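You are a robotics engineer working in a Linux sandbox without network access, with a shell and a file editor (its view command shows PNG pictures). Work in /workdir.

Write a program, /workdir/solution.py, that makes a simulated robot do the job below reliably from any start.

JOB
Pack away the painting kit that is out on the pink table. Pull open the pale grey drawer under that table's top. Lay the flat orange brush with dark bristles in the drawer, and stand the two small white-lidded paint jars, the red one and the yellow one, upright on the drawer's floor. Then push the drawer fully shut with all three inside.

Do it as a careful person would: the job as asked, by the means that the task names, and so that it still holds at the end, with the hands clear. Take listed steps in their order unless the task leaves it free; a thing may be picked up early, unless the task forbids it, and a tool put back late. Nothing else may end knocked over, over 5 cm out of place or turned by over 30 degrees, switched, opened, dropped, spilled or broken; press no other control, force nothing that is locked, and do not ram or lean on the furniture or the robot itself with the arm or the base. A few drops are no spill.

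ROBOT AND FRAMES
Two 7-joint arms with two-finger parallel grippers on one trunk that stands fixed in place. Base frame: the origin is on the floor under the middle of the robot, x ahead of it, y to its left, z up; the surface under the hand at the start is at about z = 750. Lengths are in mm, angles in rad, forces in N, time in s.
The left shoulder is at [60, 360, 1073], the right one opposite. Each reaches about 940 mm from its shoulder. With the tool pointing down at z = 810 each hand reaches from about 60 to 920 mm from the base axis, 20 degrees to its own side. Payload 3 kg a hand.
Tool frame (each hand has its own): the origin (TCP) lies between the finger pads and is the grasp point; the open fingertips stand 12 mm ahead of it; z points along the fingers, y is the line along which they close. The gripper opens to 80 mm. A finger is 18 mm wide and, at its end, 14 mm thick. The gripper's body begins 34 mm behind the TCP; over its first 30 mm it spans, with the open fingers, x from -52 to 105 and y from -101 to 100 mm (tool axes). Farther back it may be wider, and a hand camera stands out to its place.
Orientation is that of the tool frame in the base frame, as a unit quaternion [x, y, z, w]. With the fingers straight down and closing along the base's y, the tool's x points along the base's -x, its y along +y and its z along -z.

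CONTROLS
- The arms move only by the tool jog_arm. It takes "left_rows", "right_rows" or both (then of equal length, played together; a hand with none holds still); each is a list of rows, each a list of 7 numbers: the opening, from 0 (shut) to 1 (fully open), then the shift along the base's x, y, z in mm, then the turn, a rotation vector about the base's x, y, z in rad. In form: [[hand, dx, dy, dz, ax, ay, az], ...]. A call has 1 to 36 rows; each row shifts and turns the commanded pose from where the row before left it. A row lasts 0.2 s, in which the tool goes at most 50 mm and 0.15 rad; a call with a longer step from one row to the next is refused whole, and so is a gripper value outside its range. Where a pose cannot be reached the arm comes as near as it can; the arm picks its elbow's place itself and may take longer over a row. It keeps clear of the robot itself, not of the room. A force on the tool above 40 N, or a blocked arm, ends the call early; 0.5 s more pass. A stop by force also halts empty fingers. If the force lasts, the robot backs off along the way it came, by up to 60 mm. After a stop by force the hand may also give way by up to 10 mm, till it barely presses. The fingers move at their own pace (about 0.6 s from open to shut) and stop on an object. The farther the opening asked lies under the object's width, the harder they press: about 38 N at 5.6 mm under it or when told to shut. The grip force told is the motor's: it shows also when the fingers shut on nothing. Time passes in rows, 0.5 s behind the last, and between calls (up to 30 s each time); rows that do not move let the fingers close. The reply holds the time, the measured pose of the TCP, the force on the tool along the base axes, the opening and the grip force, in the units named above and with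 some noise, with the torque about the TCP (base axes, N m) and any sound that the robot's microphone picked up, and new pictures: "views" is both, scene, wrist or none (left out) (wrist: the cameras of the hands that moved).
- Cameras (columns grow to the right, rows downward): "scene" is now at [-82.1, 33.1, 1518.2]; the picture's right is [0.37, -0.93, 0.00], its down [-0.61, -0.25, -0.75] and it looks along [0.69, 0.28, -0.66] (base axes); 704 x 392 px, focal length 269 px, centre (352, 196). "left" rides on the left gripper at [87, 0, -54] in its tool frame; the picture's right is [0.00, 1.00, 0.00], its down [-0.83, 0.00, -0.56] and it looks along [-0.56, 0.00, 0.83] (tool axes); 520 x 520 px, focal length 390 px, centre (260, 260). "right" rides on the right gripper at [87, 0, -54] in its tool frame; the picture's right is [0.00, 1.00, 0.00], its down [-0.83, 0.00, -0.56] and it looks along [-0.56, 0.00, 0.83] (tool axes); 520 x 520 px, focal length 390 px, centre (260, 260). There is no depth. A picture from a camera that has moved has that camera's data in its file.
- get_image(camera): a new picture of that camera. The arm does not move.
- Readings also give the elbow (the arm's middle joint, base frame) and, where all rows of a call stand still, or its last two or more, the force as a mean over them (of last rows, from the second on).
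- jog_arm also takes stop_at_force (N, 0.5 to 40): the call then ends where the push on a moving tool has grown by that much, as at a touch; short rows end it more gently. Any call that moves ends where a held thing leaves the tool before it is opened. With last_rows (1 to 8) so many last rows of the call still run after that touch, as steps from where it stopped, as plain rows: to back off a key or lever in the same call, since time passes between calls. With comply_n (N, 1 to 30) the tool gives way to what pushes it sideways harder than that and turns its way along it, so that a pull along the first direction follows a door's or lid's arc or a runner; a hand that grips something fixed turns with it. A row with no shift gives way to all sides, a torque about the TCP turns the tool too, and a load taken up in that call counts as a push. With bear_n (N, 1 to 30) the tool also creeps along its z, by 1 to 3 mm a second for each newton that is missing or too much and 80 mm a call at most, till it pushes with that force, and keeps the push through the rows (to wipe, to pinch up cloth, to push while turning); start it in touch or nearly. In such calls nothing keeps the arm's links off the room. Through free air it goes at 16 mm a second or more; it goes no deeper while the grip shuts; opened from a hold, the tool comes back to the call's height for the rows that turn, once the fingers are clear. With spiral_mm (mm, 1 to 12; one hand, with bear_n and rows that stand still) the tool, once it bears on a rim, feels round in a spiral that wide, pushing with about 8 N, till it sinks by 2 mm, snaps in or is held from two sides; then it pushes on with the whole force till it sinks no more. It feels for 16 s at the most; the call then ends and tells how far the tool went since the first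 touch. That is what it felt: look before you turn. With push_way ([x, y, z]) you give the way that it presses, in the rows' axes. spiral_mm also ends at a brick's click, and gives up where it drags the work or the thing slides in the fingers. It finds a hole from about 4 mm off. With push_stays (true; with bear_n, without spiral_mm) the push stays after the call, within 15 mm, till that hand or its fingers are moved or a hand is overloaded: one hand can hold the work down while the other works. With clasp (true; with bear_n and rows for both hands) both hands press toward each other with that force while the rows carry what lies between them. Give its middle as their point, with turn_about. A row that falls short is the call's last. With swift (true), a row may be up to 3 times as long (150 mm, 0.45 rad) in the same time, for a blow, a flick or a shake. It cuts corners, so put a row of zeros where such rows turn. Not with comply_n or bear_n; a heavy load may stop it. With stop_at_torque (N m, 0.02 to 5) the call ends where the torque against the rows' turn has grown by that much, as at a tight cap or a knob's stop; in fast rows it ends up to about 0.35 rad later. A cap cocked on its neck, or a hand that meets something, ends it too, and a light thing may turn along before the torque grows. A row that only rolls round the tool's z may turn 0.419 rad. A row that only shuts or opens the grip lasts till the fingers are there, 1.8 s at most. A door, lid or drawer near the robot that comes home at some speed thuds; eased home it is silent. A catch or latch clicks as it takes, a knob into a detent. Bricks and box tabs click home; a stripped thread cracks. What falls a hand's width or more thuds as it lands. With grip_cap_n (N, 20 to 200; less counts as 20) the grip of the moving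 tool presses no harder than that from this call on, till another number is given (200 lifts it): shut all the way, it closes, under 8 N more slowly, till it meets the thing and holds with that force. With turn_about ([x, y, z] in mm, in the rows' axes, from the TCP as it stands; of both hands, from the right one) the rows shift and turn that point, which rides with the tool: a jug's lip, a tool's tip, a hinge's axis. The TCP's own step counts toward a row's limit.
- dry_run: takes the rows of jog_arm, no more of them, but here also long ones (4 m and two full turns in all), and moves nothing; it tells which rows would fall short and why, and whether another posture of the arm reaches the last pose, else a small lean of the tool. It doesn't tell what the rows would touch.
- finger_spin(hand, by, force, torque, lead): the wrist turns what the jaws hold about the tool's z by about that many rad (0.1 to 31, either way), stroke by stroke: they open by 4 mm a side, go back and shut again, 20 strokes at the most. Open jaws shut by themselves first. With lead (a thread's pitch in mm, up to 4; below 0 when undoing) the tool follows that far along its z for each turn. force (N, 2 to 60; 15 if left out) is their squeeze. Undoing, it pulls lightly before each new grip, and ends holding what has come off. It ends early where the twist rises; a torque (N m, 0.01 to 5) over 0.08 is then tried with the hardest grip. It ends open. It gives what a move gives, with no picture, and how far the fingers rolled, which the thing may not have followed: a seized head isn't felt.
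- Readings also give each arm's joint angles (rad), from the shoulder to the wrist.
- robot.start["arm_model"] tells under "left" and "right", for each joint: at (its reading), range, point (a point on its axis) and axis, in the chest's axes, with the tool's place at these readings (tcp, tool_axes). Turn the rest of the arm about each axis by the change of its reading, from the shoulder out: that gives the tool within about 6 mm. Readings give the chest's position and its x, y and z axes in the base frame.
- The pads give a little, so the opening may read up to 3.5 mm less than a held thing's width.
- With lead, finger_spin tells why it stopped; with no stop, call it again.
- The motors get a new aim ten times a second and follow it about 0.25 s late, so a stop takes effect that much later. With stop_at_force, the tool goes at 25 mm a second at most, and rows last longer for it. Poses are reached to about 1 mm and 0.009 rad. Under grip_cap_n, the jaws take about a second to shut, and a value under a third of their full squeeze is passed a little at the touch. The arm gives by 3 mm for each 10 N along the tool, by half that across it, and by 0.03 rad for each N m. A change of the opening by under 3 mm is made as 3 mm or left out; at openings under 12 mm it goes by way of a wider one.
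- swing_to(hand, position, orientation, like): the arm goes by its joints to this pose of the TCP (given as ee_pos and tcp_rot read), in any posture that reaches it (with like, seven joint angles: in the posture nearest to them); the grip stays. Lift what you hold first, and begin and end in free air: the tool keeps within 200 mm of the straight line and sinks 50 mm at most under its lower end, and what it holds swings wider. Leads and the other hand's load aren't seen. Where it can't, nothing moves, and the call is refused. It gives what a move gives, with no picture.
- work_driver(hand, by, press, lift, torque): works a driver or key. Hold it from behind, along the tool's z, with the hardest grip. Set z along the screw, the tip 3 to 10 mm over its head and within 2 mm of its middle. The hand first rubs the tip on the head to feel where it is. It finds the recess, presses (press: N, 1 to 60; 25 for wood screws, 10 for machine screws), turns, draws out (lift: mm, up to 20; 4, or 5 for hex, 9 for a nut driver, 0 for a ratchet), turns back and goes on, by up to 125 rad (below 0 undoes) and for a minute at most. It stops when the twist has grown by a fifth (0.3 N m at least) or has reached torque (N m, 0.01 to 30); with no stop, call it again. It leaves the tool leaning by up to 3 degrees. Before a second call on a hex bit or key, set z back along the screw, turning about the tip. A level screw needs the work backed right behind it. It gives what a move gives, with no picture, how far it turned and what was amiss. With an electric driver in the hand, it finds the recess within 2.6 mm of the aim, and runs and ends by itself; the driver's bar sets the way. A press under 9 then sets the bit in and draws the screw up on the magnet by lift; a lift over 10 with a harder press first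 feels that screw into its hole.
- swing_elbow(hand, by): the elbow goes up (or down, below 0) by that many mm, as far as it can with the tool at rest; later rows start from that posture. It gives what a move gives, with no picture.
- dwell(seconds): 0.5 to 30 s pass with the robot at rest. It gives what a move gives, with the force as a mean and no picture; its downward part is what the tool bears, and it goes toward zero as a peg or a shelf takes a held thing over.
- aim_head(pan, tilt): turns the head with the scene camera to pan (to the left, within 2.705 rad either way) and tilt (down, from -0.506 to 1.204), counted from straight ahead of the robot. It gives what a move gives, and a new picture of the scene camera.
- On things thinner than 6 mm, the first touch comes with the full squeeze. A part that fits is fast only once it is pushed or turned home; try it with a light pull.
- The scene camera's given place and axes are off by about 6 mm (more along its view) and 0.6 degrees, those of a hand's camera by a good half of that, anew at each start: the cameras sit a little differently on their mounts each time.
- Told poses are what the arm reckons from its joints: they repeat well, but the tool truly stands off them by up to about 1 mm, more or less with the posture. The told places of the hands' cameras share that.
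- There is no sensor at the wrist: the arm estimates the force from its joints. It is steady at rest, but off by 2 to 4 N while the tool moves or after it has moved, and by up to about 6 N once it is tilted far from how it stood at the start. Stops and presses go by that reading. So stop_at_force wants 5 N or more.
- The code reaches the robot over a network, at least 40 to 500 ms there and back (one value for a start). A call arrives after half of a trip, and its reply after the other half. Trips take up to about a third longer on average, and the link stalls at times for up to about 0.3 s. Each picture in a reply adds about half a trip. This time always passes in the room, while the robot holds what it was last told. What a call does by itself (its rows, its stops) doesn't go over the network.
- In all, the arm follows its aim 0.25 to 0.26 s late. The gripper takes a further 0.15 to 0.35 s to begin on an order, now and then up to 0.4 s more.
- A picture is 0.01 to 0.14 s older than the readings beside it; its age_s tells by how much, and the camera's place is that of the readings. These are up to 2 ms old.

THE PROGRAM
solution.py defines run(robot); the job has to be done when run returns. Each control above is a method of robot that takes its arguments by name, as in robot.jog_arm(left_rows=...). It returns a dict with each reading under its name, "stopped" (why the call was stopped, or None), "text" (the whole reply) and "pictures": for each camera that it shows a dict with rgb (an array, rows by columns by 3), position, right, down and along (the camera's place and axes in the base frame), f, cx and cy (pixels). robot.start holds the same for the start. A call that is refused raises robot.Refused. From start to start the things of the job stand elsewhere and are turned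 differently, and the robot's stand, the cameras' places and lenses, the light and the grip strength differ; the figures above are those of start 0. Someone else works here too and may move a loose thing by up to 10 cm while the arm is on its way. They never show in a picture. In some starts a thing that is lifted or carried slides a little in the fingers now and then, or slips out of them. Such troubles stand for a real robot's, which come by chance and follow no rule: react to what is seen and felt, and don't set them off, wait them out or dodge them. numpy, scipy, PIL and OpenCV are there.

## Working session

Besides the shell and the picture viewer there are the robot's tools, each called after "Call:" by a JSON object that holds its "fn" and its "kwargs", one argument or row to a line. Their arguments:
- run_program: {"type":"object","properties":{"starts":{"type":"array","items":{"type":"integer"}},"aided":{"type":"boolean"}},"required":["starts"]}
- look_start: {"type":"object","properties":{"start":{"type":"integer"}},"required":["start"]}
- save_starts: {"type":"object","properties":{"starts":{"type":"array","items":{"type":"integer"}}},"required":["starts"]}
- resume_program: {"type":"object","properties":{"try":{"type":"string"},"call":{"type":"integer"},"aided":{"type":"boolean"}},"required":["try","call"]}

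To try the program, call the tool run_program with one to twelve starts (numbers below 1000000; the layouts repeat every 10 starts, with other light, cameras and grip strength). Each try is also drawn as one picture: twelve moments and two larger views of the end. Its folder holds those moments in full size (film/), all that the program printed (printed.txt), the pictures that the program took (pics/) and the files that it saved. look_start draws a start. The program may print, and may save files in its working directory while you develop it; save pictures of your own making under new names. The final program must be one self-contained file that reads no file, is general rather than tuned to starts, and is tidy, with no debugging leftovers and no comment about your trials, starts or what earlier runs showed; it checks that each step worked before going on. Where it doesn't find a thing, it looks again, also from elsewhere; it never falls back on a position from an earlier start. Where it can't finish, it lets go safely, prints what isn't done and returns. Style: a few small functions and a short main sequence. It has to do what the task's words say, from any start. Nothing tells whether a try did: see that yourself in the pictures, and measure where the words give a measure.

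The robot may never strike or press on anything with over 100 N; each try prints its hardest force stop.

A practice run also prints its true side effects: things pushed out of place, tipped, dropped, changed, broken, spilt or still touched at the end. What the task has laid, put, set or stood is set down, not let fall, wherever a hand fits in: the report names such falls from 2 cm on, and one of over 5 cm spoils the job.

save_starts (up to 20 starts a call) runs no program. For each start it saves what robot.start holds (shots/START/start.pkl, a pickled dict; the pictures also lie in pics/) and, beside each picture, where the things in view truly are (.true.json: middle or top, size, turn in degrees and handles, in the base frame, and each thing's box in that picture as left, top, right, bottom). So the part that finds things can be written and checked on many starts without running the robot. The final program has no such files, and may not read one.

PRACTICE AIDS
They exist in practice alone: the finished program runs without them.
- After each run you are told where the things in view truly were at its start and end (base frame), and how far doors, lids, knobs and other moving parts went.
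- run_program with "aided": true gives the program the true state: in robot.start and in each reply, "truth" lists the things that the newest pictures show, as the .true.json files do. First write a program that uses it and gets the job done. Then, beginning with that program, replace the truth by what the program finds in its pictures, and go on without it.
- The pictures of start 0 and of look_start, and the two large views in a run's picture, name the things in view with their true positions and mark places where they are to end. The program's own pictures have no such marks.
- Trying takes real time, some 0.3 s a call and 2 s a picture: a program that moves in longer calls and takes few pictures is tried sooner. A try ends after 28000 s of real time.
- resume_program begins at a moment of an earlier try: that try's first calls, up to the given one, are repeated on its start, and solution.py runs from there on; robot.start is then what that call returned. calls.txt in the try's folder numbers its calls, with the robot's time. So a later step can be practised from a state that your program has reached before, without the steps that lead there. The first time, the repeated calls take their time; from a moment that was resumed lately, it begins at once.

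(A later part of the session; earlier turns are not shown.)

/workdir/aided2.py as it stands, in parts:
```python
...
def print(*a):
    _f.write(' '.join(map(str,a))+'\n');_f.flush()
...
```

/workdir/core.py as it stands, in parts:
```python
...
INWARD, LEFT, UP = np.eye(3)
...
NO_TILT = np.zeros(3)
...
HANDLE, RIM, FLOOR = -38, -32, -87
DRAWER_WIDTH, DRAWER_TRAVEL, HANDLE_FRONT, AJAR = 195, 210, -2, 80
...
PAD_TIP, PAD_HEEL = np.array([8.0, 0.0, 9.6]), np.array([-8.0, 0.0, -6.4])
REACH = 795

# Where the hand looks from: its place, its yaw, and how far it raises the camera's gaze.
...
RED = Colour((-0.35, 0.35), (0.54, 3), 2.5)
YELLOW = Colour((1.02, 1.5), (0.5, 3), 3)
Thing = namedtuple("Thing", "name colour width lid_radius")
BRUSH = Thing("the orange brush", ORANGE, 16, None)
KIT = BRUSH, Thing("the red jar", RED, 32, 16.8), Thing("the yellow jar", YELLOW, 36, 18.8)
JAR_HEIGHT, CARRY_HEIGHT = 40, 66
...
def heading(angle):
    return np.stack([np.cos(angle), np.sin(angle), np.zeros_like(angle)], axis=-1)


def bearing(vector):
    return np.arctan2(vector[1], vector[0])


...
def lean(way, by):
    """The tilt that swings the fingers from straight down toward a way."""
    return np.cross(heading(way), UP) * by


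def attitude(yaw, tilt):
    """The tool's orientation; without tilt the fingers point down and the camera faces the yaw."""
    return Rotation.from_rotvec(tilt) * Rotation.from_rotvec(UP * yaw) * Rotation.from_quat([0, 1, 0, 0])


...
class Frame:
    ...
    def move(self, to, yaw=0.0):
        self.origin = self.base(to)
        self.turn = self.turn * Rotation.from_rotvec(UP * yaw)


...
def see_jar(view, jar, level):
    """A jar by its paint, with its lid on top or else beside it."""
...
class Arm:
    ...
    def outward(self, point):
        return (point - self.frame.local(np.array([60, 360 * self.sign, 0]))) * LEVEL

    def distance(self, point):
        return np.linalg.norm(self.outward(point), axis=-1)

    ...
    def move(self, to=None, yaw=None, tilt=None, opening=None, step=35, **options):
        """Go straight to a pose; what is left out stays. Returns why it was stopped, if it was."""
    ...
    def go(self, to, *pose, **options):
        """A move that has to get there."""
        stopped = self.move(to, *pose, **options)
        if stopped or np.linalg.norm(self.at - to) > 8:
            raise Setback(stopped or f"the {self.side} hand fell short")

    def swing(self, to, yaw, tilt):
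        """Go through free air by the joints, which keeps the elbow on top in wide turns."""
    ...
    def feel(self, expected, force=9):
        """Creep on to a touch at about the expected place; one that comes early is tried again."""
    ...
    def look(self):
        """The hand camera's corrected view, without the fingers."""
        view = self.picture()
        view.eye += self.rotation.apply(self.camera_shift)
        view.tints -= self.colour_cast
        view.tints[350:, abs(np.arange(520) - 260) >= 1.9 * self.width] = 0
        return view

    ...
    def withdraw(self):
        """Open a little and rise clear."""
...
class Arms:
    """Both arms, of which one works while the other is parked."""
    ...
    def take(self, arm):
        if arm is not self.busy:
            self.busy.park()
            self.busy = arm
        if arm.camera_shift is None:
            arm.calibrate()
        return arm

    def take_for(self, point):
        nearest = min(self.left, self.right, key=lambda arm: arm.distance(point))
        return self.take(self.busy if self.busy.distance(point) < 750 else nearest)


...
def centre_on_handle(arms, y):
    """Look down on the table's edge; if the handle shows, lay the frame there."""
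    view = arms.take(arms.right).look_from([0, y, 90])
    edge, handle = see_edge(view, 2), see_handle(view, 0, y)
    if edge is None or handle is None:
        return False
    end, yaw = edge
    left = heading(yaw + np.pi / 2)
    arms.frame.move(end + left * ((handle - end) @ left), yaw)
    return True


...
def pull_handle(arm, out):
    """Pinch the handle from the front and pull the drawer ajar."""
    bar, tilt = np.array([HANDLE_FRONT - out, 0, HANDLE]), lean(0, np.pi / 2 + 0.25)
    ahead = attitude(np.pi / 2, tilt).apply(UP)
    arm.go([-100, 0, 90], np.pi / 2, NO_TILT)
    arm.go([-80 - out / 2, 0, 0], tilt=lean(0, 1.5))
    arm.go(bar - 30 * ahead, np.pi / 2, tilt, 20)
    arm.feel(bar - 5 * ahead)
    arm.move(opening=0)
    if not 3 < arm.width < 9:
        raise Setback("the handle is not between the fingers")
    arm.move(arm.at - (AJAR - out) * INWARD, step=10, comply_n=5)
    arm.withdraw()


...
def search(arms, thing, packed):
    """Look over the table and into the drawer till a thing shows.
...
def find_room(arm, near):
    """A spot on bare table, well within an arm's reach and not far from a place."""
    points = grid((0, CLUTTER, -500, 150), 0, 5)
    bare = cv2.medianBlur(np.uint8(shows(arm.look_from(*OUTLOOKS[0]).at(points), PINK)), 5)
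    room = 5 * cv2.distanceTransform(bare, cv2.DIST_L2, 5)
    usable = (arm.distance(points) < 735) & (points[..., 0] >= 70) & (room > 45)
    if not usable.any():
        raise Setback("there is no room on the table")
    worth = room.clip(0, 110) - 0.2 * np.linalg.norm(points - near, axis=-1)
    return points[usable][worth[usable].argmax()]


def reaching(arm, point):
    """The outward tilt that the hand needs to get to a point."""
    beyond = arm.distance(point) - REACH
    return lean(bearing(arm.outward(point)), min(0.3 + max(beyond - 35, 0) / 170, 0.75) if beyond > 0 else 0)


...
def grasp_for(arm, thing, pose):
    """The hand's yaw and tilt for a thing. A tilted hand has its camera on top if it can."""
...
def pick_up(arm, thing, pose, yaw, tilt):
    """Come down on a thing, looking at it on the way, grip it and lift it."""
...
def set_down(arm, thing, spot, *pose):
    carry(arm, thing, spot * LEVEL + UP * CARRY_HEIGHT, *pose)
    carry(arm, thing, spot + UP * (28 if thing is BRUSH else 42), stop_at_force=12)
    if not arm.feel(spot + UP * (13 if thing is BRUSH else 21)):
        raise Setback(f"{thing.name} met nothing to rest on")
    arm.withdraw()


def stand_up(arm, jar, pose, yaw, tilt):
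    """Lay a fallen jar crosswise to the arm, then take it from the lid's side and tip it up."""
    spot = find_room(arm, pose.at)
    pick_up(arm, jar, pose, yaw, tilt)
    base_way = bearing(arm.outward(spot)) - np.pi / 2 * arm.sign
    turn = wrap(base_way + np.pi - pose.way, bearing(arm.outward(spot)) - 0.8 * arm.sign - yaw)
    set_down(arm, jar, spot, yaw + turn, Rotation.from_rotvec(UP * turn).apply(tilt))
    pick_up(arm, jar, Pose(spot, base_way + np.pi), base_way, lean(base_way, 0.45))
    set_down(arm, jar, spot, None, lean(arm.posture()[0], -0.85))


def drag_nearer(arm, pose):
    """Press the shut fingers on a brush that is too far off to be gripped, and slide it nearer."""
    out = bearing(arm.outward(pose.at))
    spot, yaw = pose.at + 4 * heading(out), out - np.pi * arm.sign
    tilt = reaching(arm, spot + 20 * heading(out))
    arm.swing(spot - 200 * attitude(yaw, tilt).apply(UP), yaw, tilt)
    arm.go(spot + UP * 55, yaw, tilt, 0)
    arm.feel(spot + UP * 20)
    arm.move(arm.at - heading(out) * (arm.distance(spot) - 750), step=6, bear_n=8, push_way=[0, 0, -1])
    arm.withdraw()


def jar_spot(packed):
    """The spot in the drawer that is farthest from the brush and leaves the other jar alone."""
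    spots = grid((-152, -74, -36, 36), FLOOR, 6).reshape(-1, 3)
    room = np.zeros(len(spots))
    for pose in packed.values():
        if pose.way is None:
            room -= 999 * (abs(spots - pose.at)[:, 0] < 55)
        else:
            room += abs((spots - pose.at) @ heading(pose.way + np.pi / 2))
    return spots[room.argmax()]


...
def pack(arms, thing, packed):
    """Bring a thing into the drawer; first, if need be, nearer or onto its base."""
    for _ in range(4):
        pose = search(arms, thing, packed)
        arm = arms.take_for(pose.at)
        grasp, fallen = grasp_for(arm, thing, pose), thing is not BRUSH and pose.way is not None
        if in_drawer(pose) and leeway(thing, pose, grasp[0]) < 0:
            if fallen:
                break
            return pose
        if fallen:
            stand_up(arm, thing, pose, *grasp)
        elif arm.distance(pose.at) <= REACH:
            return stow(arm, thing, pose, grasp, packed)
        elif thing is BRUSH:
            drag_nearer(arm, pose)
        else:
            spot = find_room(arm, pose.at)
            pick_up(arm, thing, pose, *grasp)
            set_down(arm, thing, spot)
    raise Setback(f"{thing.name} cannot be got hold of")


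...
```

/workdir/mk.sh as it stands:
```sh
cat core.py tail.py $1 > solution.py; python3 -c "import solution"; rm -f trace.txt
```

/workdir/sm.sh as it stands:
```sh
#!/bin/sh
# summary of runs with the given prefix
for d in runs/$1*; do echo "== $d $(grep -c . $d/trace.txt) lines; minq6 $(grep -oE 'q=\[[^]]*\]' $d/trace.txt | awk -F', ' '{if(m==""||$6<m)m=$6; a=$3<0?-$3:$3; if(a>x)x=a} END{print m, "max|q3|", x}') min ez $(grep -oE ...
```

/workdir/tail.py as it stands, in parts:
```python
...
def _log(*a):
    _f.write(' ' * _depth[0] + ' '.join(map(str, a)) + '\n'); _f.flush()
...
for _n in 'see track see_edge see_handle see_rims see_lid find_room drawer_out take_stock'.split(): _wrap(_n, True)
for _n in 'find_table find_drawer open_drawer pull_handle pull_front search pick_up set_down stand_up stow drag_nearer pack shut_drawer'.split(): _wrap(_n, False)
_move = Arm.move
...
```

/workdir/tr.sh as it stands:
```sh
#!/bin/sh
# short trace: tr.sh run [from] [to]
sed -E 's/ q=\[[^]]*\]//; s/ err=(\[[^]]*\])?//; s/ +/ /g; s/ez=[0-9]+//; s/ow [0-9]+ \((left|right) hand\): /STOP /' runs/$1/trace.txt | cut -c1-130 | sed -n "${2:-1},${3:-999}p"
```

```bash
cd /workdir && python3 - <<'EOF'
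s = open('core.py').read()
def rep(a, b, n=1):
    global s
    assert s.count(a) == n, (a, s.count(a))
    s = s.replace(a, b)
rep('''def jar_spot(packed):''', '''def set_aside(arm, jar, pose):
    spot = find_room(arm, pose.at)
    pick_up(arm, jar, pose, *grasp_for(arm, jar, pose))
    set_down(arm, jar, spot)


def make_way(arms, brush):
    """Set aside a jar that leaves no room for a finger beside the brush."""
    view = arms.busy.look()
    for jar in JARS:
        pose = see_jar(view, jar, 0)
        if pose and np.linalg.norm(pose.at - brush.at) < 66:
            set_aside(arms.take_for(pose.at), jar, pose)


def jar_spot(packed):''')
rep('''        else:
            spot = find_room(arm, pose.at)
            pick_up(arm, thing, pose, *grasp)
            set_down(arm, thing, spot)
''', '''        else:
            set_aside(arm, thing, pose)
''')
rep('''        pose = search(arms, thing, packed)
        arm = arms''', '''        pose = search(arms, thing, packed)
        if thing is BRUSH:
            make_way(arms, pose)
        arm = arms''')
rep('''KIT = BRUSH, Thing("the red jar", RED, 32, 16.8), Thing("the yellow jar", YELLOW, 36, 18.8)''',
    '''JARS = Thing("the red jar", RED, 32, 16.8), Thing("the yellow jar", YELLOW, 36, 18.8)
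KIT = BRUSH, *JARS''')
open('core.py', 'w').write(s)
t = open('tail.py').read()
t = t.replace("stand_up stow drag_nearer", "stand_up stow set_aside drag_nearer")
open('tail.py', 'w').write(t)
EOF
sed -i 's/>stand_up|>drag/>stand_up|>drag|>set_aside/' sm.sh
cat > x.py <<'EOF'

# ---- dev: first slide the brush toward the yellow jar ----
_fill = fill_drawer
def fill_drawer(arms, packed):
    jar = search(arms, JARS[1], packed)
    pose = search(arms, BRUSH, packed); arm = arms.take_for(pose.at)
    out = bearing(arm.outward(pose.at)); d = jar.at - pose.at; far = jar.at - d / np.linalg.norm(d) * 46
    arm.swing(pose.at + UP * 150, out - np.pi * arm.sign * (arm.distance(far) > 780), reaching(arm, far + 20 * heading(out)))
    arm.go(pose.at + 2 * heading(out) + UP * CARRY_HEIGHT, opening=0)
    arm.feel(pose.at + 2 * heading(out) + UP * 20)
    arm.move(arm.at + far - pose.at, step=6, bear_n=8, push_way=[0, 0, -1])
    arm.withdraw(); _log('INJECT slid', arm.distance(far))
    _fill(arms, packed)
EOF
sh mk.sh x.py
```

```text
(no output)
```

Call:
{"fn": "run_program", "kwargs": {
  "starts": [10,16]
}}

```text
start 10: the program ran to its end; ended at 314 s after 162 calls; force stops 0; side effects: none; picture: runs/021_start10/film.png
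truly, at the start (base frame, mm): pink table drawer middle [777.0, 137.0, 675.0], slid to 0.0 (shut 0.0, open 210.0); orange flat brush middle [780.0, 10.0, 753.0], turned -63.0 degrees; red paint jar middle [880.0, -120.0, 768.0], turned -90.0 degrees; yellow paint jar middle [860.0, 30.0, 768.0], turned -90.0 degrees; red paint jar lid middle [880.0, -120.0, 784.0], turned -90.0 degrees; boxed eraser middle [860.0, -260.0, 762.0], turned -90.0 degrees; yellow paint jar lid middle [860.0, 30.0, 784.0], turned -90.0 degrees; candle tin middle [609.0, 388.0, 763.0], turned -90.0 degrees; steel tweezers middle [668.0, 342.0, 754.0], turned 1.0 degrees; tweezers leaf middle [655.0, 351.0, 755.0], turned to -0.0 degrees (shut 6.0, open 0.0); curled wax shaving middle [703.0, 317.0, 751.0], turned -67.0 degrees; candle tin middle [622.0, 450.0, 763.0], turned -90.0 degrees; curled wax shaving middle [709.0, 327.0, 751.0], turned -42.0 degrees; candle tin middle [687.0, 389.0, 763.0], turned -90.0 degrees; curled wax shaving middle [727.0, 329.0, 751.0], turned -2.0 degrees; curled wax shaving middle [728.0, 365.0, 751.0], turned 53.0 degrees
truly, at the end (base frame, mm): pink table drawer middle [777.0, 137.0, 675.0], slid to -0.0 (shut 0.0, open 210.0); red paint jar middle [680.0, 98.0, 682.0], turned -109.0 degrees; yellow paint jar middle [759.0, 171.0, 682.0], turned -120.0 degrees; candle tin middle [605.0, 511.0, 763.0], turned -90.0 degrees; candle tin middle [609.0, 572.0, 763.0], turned -90.0 degrees; candle tin middle [622.0, 450.0, 763.0], turned -90.0 degrees; candle tin middle [609.0, 388.0, 763.0], turned -90.0 degrees; candle tin middle [625.0, 638.0, 763.0], turned -90.0 degrees; candle tin middle [692.0, 511.0, 763.0], turned -90.0 degrees; candle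 tin middle [689.0, 450.0, 763.0], turned -90.0 degrees; candle tin middle [690.0, 572.0, 763.0], turned -90.0 degrees; steel tweezers middle [668.0, 342.0, 754.0], turned 1.0 degrees; candle tin middle [687.0, 389.0, 763.0], turned -90.0 degrees; hot plate dial middle [625.0, 729.0, 778.0], turned to 0.0 degrees (shut 0.0, open 243.0); candle tin middle [687.0, 633.0, 763.0], turned -90.0 degrees
truly, parts that move: pink table drawer slides from 0 (shut) to 210 (open) mm: 0 at the start, 0 to 210 on the way, -0 at the end; tweezers leaf turns from 6 (shut) to 0 (open) degrees: -0 at the start, -0 to -0 on the way, -0 at the end; hot plate dial turns from 0 (shut) to 243 (open) degrees: 0 at the start, 0 to 0 on the way, 0 at the end; clear craft case lid turns from 0 (shut) to 170 (open) degrees: -0 at the start, -0 to -0 on the way, -0 at the end; bright pink case lid turns from 0 (shut) to 170 (open) degrees: 0 at the start, 0 to 0 on the way, 0 at the end; pale pink case lid turns from 0 (shut) to 170 (open) degrees: 0 at the start, 0 to 0 on the way, 0 at the end; upper organiser drawer slides from 0 (shut) to 62 (open) mm: 0 at the start, 0 to 0 on the way, 0 at the end; lower organiser drawer slides from 0 (shut) to 62 (open) mm: 0 at the start, 0 to 0 on the way, 0 at the end

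start 16: the program ran to its end; ended at 211 s after 128 calls; force stops 0; side effects: none; picture: runs/021_start16/film.png
truly, at the start (base frame, mm): pink table drawer middle [646.0, -382.0, 675.0], slid to 0.0 (shut 0.0, open 210.0); orange flat brush middle [699.0, -484.0, 753.0], turned 123.0 degrees; red paint jar middle [537.0, -636.0, 768.0], turned -135.0 degrees; yellow paint jar middle [629.0, -516.0, 768.0], turned -135.0 degrees; red paint jar lid middle [537.0, -636.0, 784.0], turned -135.0 degrees; candle tin middle [705.0, -86.0, 763.0], turned -135.0 degrees; yellow paint jar lid middle [629.0, -516.0, 784.0], turned -135.0 degrees; steel tweezers middle [714.0, -160.0, 754.0], turned -44.0 degrees; tweezers leaf middle [711.0, -144.0, 755.0], turned to -0.0 degrees (shut 6.0, open 0.0); boxed eraser middle [424.0, -721.0, 762.0], turned -135.0 degrees; curled wax shaving middle [721.0, -202.0, 751.0], turned -112.0 degrees; candle tin middle [758.0, -51.0, 763.0], turned -135.0 degrees; candle tin middle [761.0, -140.0, 763.0], turned -135.0 degrees; curled wax shaving middle [732.0, -200.0, 751.0], turned -87.0 degrees; curled wax shaving middle [731.0, -211.0, 751.0], turned 10.0 degrees; curled wax shaving middle [740.0, -220.0, 751.0], turned 36.0 degrees
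truly, at the end (base frame, mm): pink table drawer middle [646.0, -382.0, 675.0], slid to -0.0 (shut 0.0, open 210.0); boxed eraser middle [424.0, -721.0, 762.0], turned -135.0 degrees; toy frog middle [605.0, -812.0, 814.0], turned -149.0 degrees; pink bauble middle [732.0, -619.0, 785.0], turned -135.0 degrees; toy crab middle [689.0, -723.0, 797.0], turned -143.0 degrees; toy mouse middle [645.0, -781.0, 803.0], turned -149.0 degrees; toy duck middle [670.0, -758.0, 792.0], turned -143.0 degrees
truly, parts that move: pink table drawer slides from 0 (shut) to 210 (open) mm: 0 at the start, 0 to 210 on the way, -0 at the end; tweezers leaf turns from 6 (shut) to 0 (open) degrees: -0 at the start, -0 to -0 on the way, -0 at the end; clear craft case lid turns from 0 (shut) to 170 (open) degrees: -0 at the start, -0 to -0 on the way, -0 at the end; bright pink case lid turns from 0 (shut) to 170 (open) degrees: 0 at the start, 0 to 0 on the way, 0 at the end; pale pink case lid turns from 0 (shut) to 170 (open) degrees: 0 at the start, 0 to 0 on the way, 0 at the end; upper organiser drawer slides from 0 (shut) to 62 (open) mm: 0 at the start, 0 to 0 on the way, 0 at the end; lower organiser drawer slides from 0 (shut) to 62 (open) mm: 0 at the start, 0 to 0 on the way, 0 at the end
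```

```bash
cd /workdir && for r in 021_start10 021_start16; do echo == $r; n=$(grep -n 'INJECT' runs/$r/trace.txt | head -1 | cut -d: -f1); ./tr.sh $r $n 999 | grep -E 'INJECT|=search|>set_aside|>stow|>drag|=find_room|^ *!' | cut -c1-100; done
```

```text
== 021_start10
INJECT slid 826.9014036507018
 =search P([ 190. -112.8 0. ] -1.08)
 >set_aside (L yel P([ 235. -103.3 0. ] None))
 =find_room (L [ 235. -103.3 0. ]) [ 75. -140. 0.]
 >drag_nearer (L P([ 190. -112.8 0. ] -1.08))
 =search P([125.3 -73.1 0. ] -1.06)
 >stow (L ora P([125.3 -73.1 0. ] -1.06) (-1.06 [-0. -0. 0.]) {})
 =search P([ 256.2 -253.4 0. ] None)
 >set_aside (R red P([ 256.2 -253.4 0. ] None))
 =find_room (R [ 256.2 -253.4 0. ]) [ 135. -265. 0.]
 =search P([ 136.1 -265.7 0. ] None)
 >stow (R red P([ 136.1 -265.7 0. ] None) (0.32 [ 0. -0. 0.]) {ora:P([-100. -0. -87.] -0.79)})
 =search P([ 74.7 -139. 0. ] None)
 >stow (R yel P([ 74.7 -139. 0. ] None) (0.51 [ 0. -0. 0.]) {ora:P([-99.2 -1.2 -87. ] -0.8) red:P([-
== 021_start16
INJECT slid 633.2170589459249
 =search P([264.3 -58.7 0. ] 2.94)
 >set_aside (R yel P([ 241.9 -101.6 0. ] None))
 =find_room (R [ 241.9 -101.6 0. ]) [ 125. -135. 0.]
 >stow (R ora P([264.3 -58.7 0. ] 2.94) (-0.20 [ 0. -0. 0.]) {})
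 =search P([ 262.5 -253.8 0. ] None)
 >stow (R red P([ 262.5 -253.8 0. ] None) (0.27 [ 0. -0. 0.]) {ora:P([-100.3 -1.7 -87. ] -2.35)})
 =search P([ 125.5 -135.5 0. ] None)
 >stow (R yel P([ 125.5 -135.5 0. ] None) (0.59 [ 0. -0. 0.]) {ora:P([-100. -1.1 -87. ] -2.35) red:P
```

```bash
cd /workdir && cp core.py core_v021.py && python3 - <<'EOF'
s = open('core.py').read()
def rep(a, b, n=1):
    global s
    assert s.count(a) == n, (a, s.count(a))
    s = s.replace(a, b)
rep('arms.take(arms.right)', 'arms.take_for_drawer()', 3)
rep('''        return self.take(self.busy if self.busy.distance(point) < 750 else nearest)
''', '''        return self.take(self.busy if self.busy.distance(point) < EASY_REACH else nearest)

    def take_for_drawer(self):
        return self.take(self.right if self.right.distance(np.zeros(3)) < REACH + 10 else self.left)
''')
rep('REACH = 795\n', 'REACH, EASY_REACH = 795, 750\n')
rep('(arm.distance(spot) - 750)', '(arm.distance(spot) - EASY_REACH)')
rep('(arm.distance(points) < 735)', '(arm.distance(points) < EASY_REACH - 15)')
rep('''    bar, tilt = np.array([HANDLE_FRONT - out, 0, HANDLE]), lean(0, np.pi / 2 + 0.25)
    ahead = attitude(np.pi / 2, tilt).apply(UP)
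    arm.go([-100, 0, 90], np.pi / 2, NO_TILT)
    arm.go([-80 - out / 2, 0, 0], tilt=lean(0, 1.5))
    arm.go(bar - 30 * ahead, np.pi / 2, tilt, 20)
''', '''    bar = np.array([HANDLE_FRONT - out, 0, HANDLE])
    yaw, tilt = -np.pi / 2 * arm.sign, lean(0, np.pi / 2 + 0.25)
    ahead = attitude(yaw, tilt).apply(UP)
    arm.go([-100, 0, 90], yaw, NO_TILT)
    arm.go([-80 - out / 2, 0, 0], tilt=lean(0, 1.5))
    arm.go(bar - 30 * ahead, yaw, tilt, 20)
''')
open('core.py', 'w').write(s)
EOF
cat > x.py <<'EOF'

Arms.take_for_drawer = lambda s: s.take(s.left)
EOF
sh mk.sh x.py; awk 'length > 120 {print FILENAME": "FNR": "length}' core.py; wc -l core.py
```

```text
core.py: 93: 124
core.py: 233: 123
core.py: 326: 121
core.py: 368: 124
753 core.py
```

Call:
{"fn": "run_program", "kwargs": {
  "starts": [13]
}}

```text
start 13: the program ran to its end; ended at 255 s after 128 calls; force stops 0; side effects: none; picture: runs/022_start13/film.png
truly, at the start (base frame, mm): pink table drawer middle [727.0, 237.0, 675.0], slid to 0.0 (shut 0.0, open 210.0); orange flat brush middle [616.0, 7.0, 753.0], turned -117.0 degrees; red paint jar middle [830.0, -20.0, 768.0], turned -90.0 degrees; yellow paint jar middle [810.0, 130.0, 768.0], turned -90.0 degrees; candle tin middle [559.0, 488.0, 763.0], turned -90.0 degrees; steel tweezers middle [618.0, 442.0, 754.0], turned 1.0 degrees; tweezers leaf middle [605.0, 450.0, 755.0], turned to -0.0 degrees (shut 6.0, open 0.0); candle tin middle [637.0, 489.0, 763.0], turned -90.0 degrees; candle tin middle [572.0, 550.0, 763.0], turned -90.0 degrees; curled wax shaving middle [653.0, 417.0, 751.0], turned -67.0 degrees; curled wax shaving middle [659.0, 426.0, 751.0], turned -42.0 degrees; curled wax shaving middle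 [677.0, 429.0, 751.0], turned -2.0 degrees; curled wax shaving middle [678.0, 465.0, 751.0], turned 53.0 degrees; candle tin middle [639.0, 550.0, 763.0], turned -90.0 degrees; candle tin middle [555.0, 611.0, 763.0], turned -90.0 degrees; curled wax shaving middle [715.0, 436.0, 751.0], turned 45.0 degrees
truly, at the end (base frame, mm): pink table drawer middle [727.0, 237.0, 675.0], slid to -0.0 (shut 0.0, open 210.0); candle tin middle [559.0, 488.0, 763.0], turned -90.0 degrees; candle tin middle [572.0, 550.0, 763.0], turned -90.0 degrees; candle tin middle [555.0, 611.0, 763.0], turned -90.0 degrees; tweezers leaf middle [605.0, 450.0, 755.0], turned to -0.0 degrees (shut 6.0, open 0.0); steel tweezers middle [618.0, 442.0, 754.0], turned 1.0 degrees; candle tin middle [559.0, 672.0, 763.0], turned -90.0 degrees; candle tin middle [637.0, 489.0, 763.0], turned -90.0 degrees; candle tin middle [639.0, 550.0, 763.0], turned -90.0 degrees; candle tin middle [643.0, 611.0, 763.0], turned -90.0 degrees; candle tin middle [640.0, 672.0, 763.0], turned -90.0 degrees; candle tin middle [575.0, 738.0, 763.0], turned -90.0 degrees; candle tin middle [637.0, 733.0, 763.0], turned -90.0 degrees
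truly, parts that move: pink table drawer slides from 0 (shut) to 210 (open) mm: 0 at the start, 0 to 210 on the way, -0 at the end; tweezers leaf turns from 6 (shut) to 0 (open) degrees: -0 at the start, -0 to -0 on the way, -0 at the end; clear craft case lid turns from 0 (shut) to 170 (open) degrees: -0 at the start, -0 to -0 on the way, -0 at the end; bright pink case lid turns from 0 (shut) to 170 (open) degrees: 0 at the start, 0 to 0 on the way, 0 at the end; pale pink case lid turns from 0 (shut) to 170 (open) degrees: 0 at the start, 0 to 0 on the way, 0 at the end
```

```bash
cd /workdir && ./sm.sh 022; sed -n 1,45p runs/022_start13/trace.txt | grep 't=' | sed -E 's/ +/ /g; s/err=(\[[^]]*\])?//' | cut -c1-170
```

```text
== runs/022_start13 216 lines; minq6 -0.09 max|q3| 2.42 min ez 1062
105: >set_aside (R red P([ 259.5 -257.1 0. ] None))
{ora:P([-98.6 0.4 -87. ] -0.79) red:P([-149.5 -35.5 -87. ] None) yel:P([-73. 36.5 -87. ] None)}) None
1.25 76.51 209.43 209.35 0.87 
 t=1.7 l at=[399.1 499.7 280.4]  F=[1.7, -0.4, 0.9] w=79.9 q=[-0.27, -0.52, -0.12, 2.69, -0.07, 0.96, 0.05] ez=1388 
 t=5.2 r at=[ 399.2 -500. 279.9]  F=[-0.1, 1.5, 0.6] w=79.9 q=[0.09, -0.57, -0.48, 2.68, -0.3, 1.0, 0.24] ez=1378 
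 t=7.6 r at=[-158.9 -741.7 279.9]  F=[-0.5, 1.2, 0.3] w=79.9 q=[0.09, -0.57, -0.47, 2.68, -0.3, 1.0, 0.25] ez=1379 
 t=10.1 l SWING at=[ 0.1 0.1 89.8]  w=79.9 q=[0.51, 0.33, -0.26, 2.34, 0.18, 0.49, 0.1] ez=1347 
 t=11.8 l at=[ 0.1 -0. 89.7]  F=[0.5, -0.5, 1.7] w=0.0 q=[0.51, 0.33, -0.26, 2.34, 0.18, 0.49, 0.1] ez=1347 
 t=13.2 l SWING at=[ 0.1 -0. 89.7]  w=0.0 q=[0.51, 0.33, -0.26, 2.34, 0.18, 0.49, 0.1] ez=1347 
 t=14.6 l SWING at=[-0. 0.2 89.7]  w=0.0 q=[0.49, 0.35, -0.25, 2.31, 0.18, 0.51, 0.09] ez=1343 
 t=16.0 l SWING at=[ 0.1 -0.1 90.2]  w=0.0 q=[0.5, 0.35, -0.25, 2.3, 0.18, 0.51, 0.1] ez=1343 
 t=19.6 l at=[-99.4 0.5 89.4]  F=[0.5, -0.2, 1.0] w=0.0 q=[0.28, 0.14, -0.0, 2.63, -0.01, 0.37, -1.27] ez=1374 
 t=24.1 l at=[-81.1 -0.5 1.3]  F=[1.5, 2.7, 2.0] w=0.0 q=[0.2, 0.78, 0.2, 2.64, -2.78, 1.8, 1.54] ez=1241 
 t=25.4 l at=[-31.8 0.2 -46.3]  F=[0.9, 2.5, 2.8] w=20.0 q=[0.41, 1.15, 0.04, 2.29, -2.66, 2.1, 1.67] ez=1128 
 t=29.4 l at=[ -8.7 0.7 -39.9]  F=[-0.4, 1.1, 1.3] w=20.0 q=[0.4, 1.12, 0.02, 2.26, -2.68, 2.04, 1.66] ez=1136 ow 16 (left hand): the force on the tool changed by as much
 t=31.5 l at=[ -8.9 0.8 -40.7]  F=[1.9, 0.6, -2.2] w=6.6 q=[0.4, 1.12, 0.02, 2.26, -2.68, 2.04, 1.66] ez=1136 
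 t=33.9 l at=[-85.7 1. -40.4]  F=[6.2, 1.5, -4.2] w=6.6 q=[0.43, 1.15, 0.09, 2.41, -2.58, 2.22, 1.72] ez=1127 
 t=36.4 l at=[-85.6 1.1 -41.7]  F=[1.4, 2.3, 3.1] w=25.6 q=[0.43, 1.15, 0.09, 2.4, -2.58, 2.22, 1.72] ez=1126 
 t=37.3 l at=[-108.5 0. -44.6]  F=[1.7, 2.8, 2.3] w=25.6 q=[0.44, 1.18, 0.12, 2.43, -2.55, 2.27, 1.74] ez=1117 
 t=39.1 l at=[-108.4 1.1 15.3]  F=[0.4, 0.9, 0.9] w=25.6 q=[0.31, 0.49, 0.12, 2.74, -2.7, 1.28, 1.54] ez=1314 
 t=40.5 l at=[-108.6 0.9 99.2]  F=[-0.1, 1.0, 0.7] w=25.6 q=[0.29, 0.14, 0.14, 2.84, -2.67, 1.04, 1.47] ez=1374 
 t=43.6 l at=[-108.5 0.5 99.4]  F=[1.0, 0.4, 0.1] w=25.6 q=[0.0, 0.1, 0.27, 2.66, -0.04, 0.4, -1.25] ez=1380 
 t=46.3 l SWING at=[-79.5 -0.1 89.7]  w=25.6 q=[0.76, 0.2, -0.45, 2.56, 0.23, 0.4, 0.11] ez=1368 
 t=48.5 l at=[-45.3 -0.3 29.4]  F=[1.4, 0.2, 0.5] w=0.0 q=[0.62, 0.44, -0.3, 2.41, 0.42, 0.33, -0.05] ez=1325 
 t=51.7 l at=[-44.4 -0.2 -28.8]  F=[0.7, -1.2, 1.3] w=0.0 q=[0.52, 0.61, -0.18, 2.35, 0.5, 0.22, -0.12] ez=1287 
 t=54.6 l at=[-170. -0. -28.8]  F=[6.0, -2.0, 0.9] w=0.0 q=[0.43, 0.48, 0.04, 2.7, 0.62, -0.04, -0.15] ez=1315 
```

```bash
cd /workdir && python3 - <<'EOF'
import re
L = open('runs/022_start13/trace.txt').read().split('\n')
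bad = [i for i, l in enumerate(L) if (m := re.search(r'q=\[([^]]*)\]', l)) and abs(float(m.group(1).split(',')[2])) > 1.0]
print(bad)
for l in L[max(bad[0] - 8, 0):bad[-1] + 4][:45]:
    if 't=' in l or '>' in l: print(re.sub(r' +', ' ', re.sub(r'err=(\[[^]]*\])?|F=\[[^]]*\]', '', l))[:150])
EOF
```

```text
[203, 204, 205, 206, 207, 208, 209]
>shut_drawer (.)
 t=227.7 l SWING at=[-210.4 0.6 89.8] w=51.8 q=[-0.41, -0.12, 0.9, 2.94, 0.34, 0.29, 0.16] ez=1393 
 t=231.4 l at=[-246.5 -1. 29.9] w=0.0 q=[-0.68, -1.1, 2.21, 2.86, 2.61, 0.44, -0.83] ez=1172 
 t=233.2 l at=[-247.8 0.1 -40.1] w=0.0 q=[-0.77, -1.29, 2.42, 2.72, 2.8, 0.5, -0.84] ez=1101 
 t=238.4 l at=[-33.7 -0.9 -40.7] w=0.0 q=[-1.42, -1.44, 2.16, 2.3, 2.48, 0.63, -1.02] ez=1067 
 t=242.0 l at=[-12.7 -0.4 -40.3] w=0.0 q=[-1.47, -1.47, 2.14, 2.25, 2.44, 0.64, -1.0] ez=1062 ow 14 (left hand): the force on the tool changed by as m
 t=242.9 l at=[-42.5 0.9 -39.3] w=0.0 q=[-1.39, -1.45, 2.16, 2.33, 2.5, 0.63, -1.03] ez=1066 
 t=244.6 l at=[-42.3 1.2 100.3] w=0.0 q=[-1.25, -1.17, 1.87, 2.52, 2.11, 0.62, -0.94] ez=1173 
 t=246.3 l at=[-42.6 0.9 100.1] w=0.0 q=[-1.49, -1.02, 1.78, 2.33, 1.26, 1.06, -0.54] ez=1223 
 t=250.8 l SWING at=[-0.3 0. 89.9] w=0.0 q=[0.52, 0.35, -0.27, 2.3, 0.18, 0.52, 0.12] ez=1342 
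```

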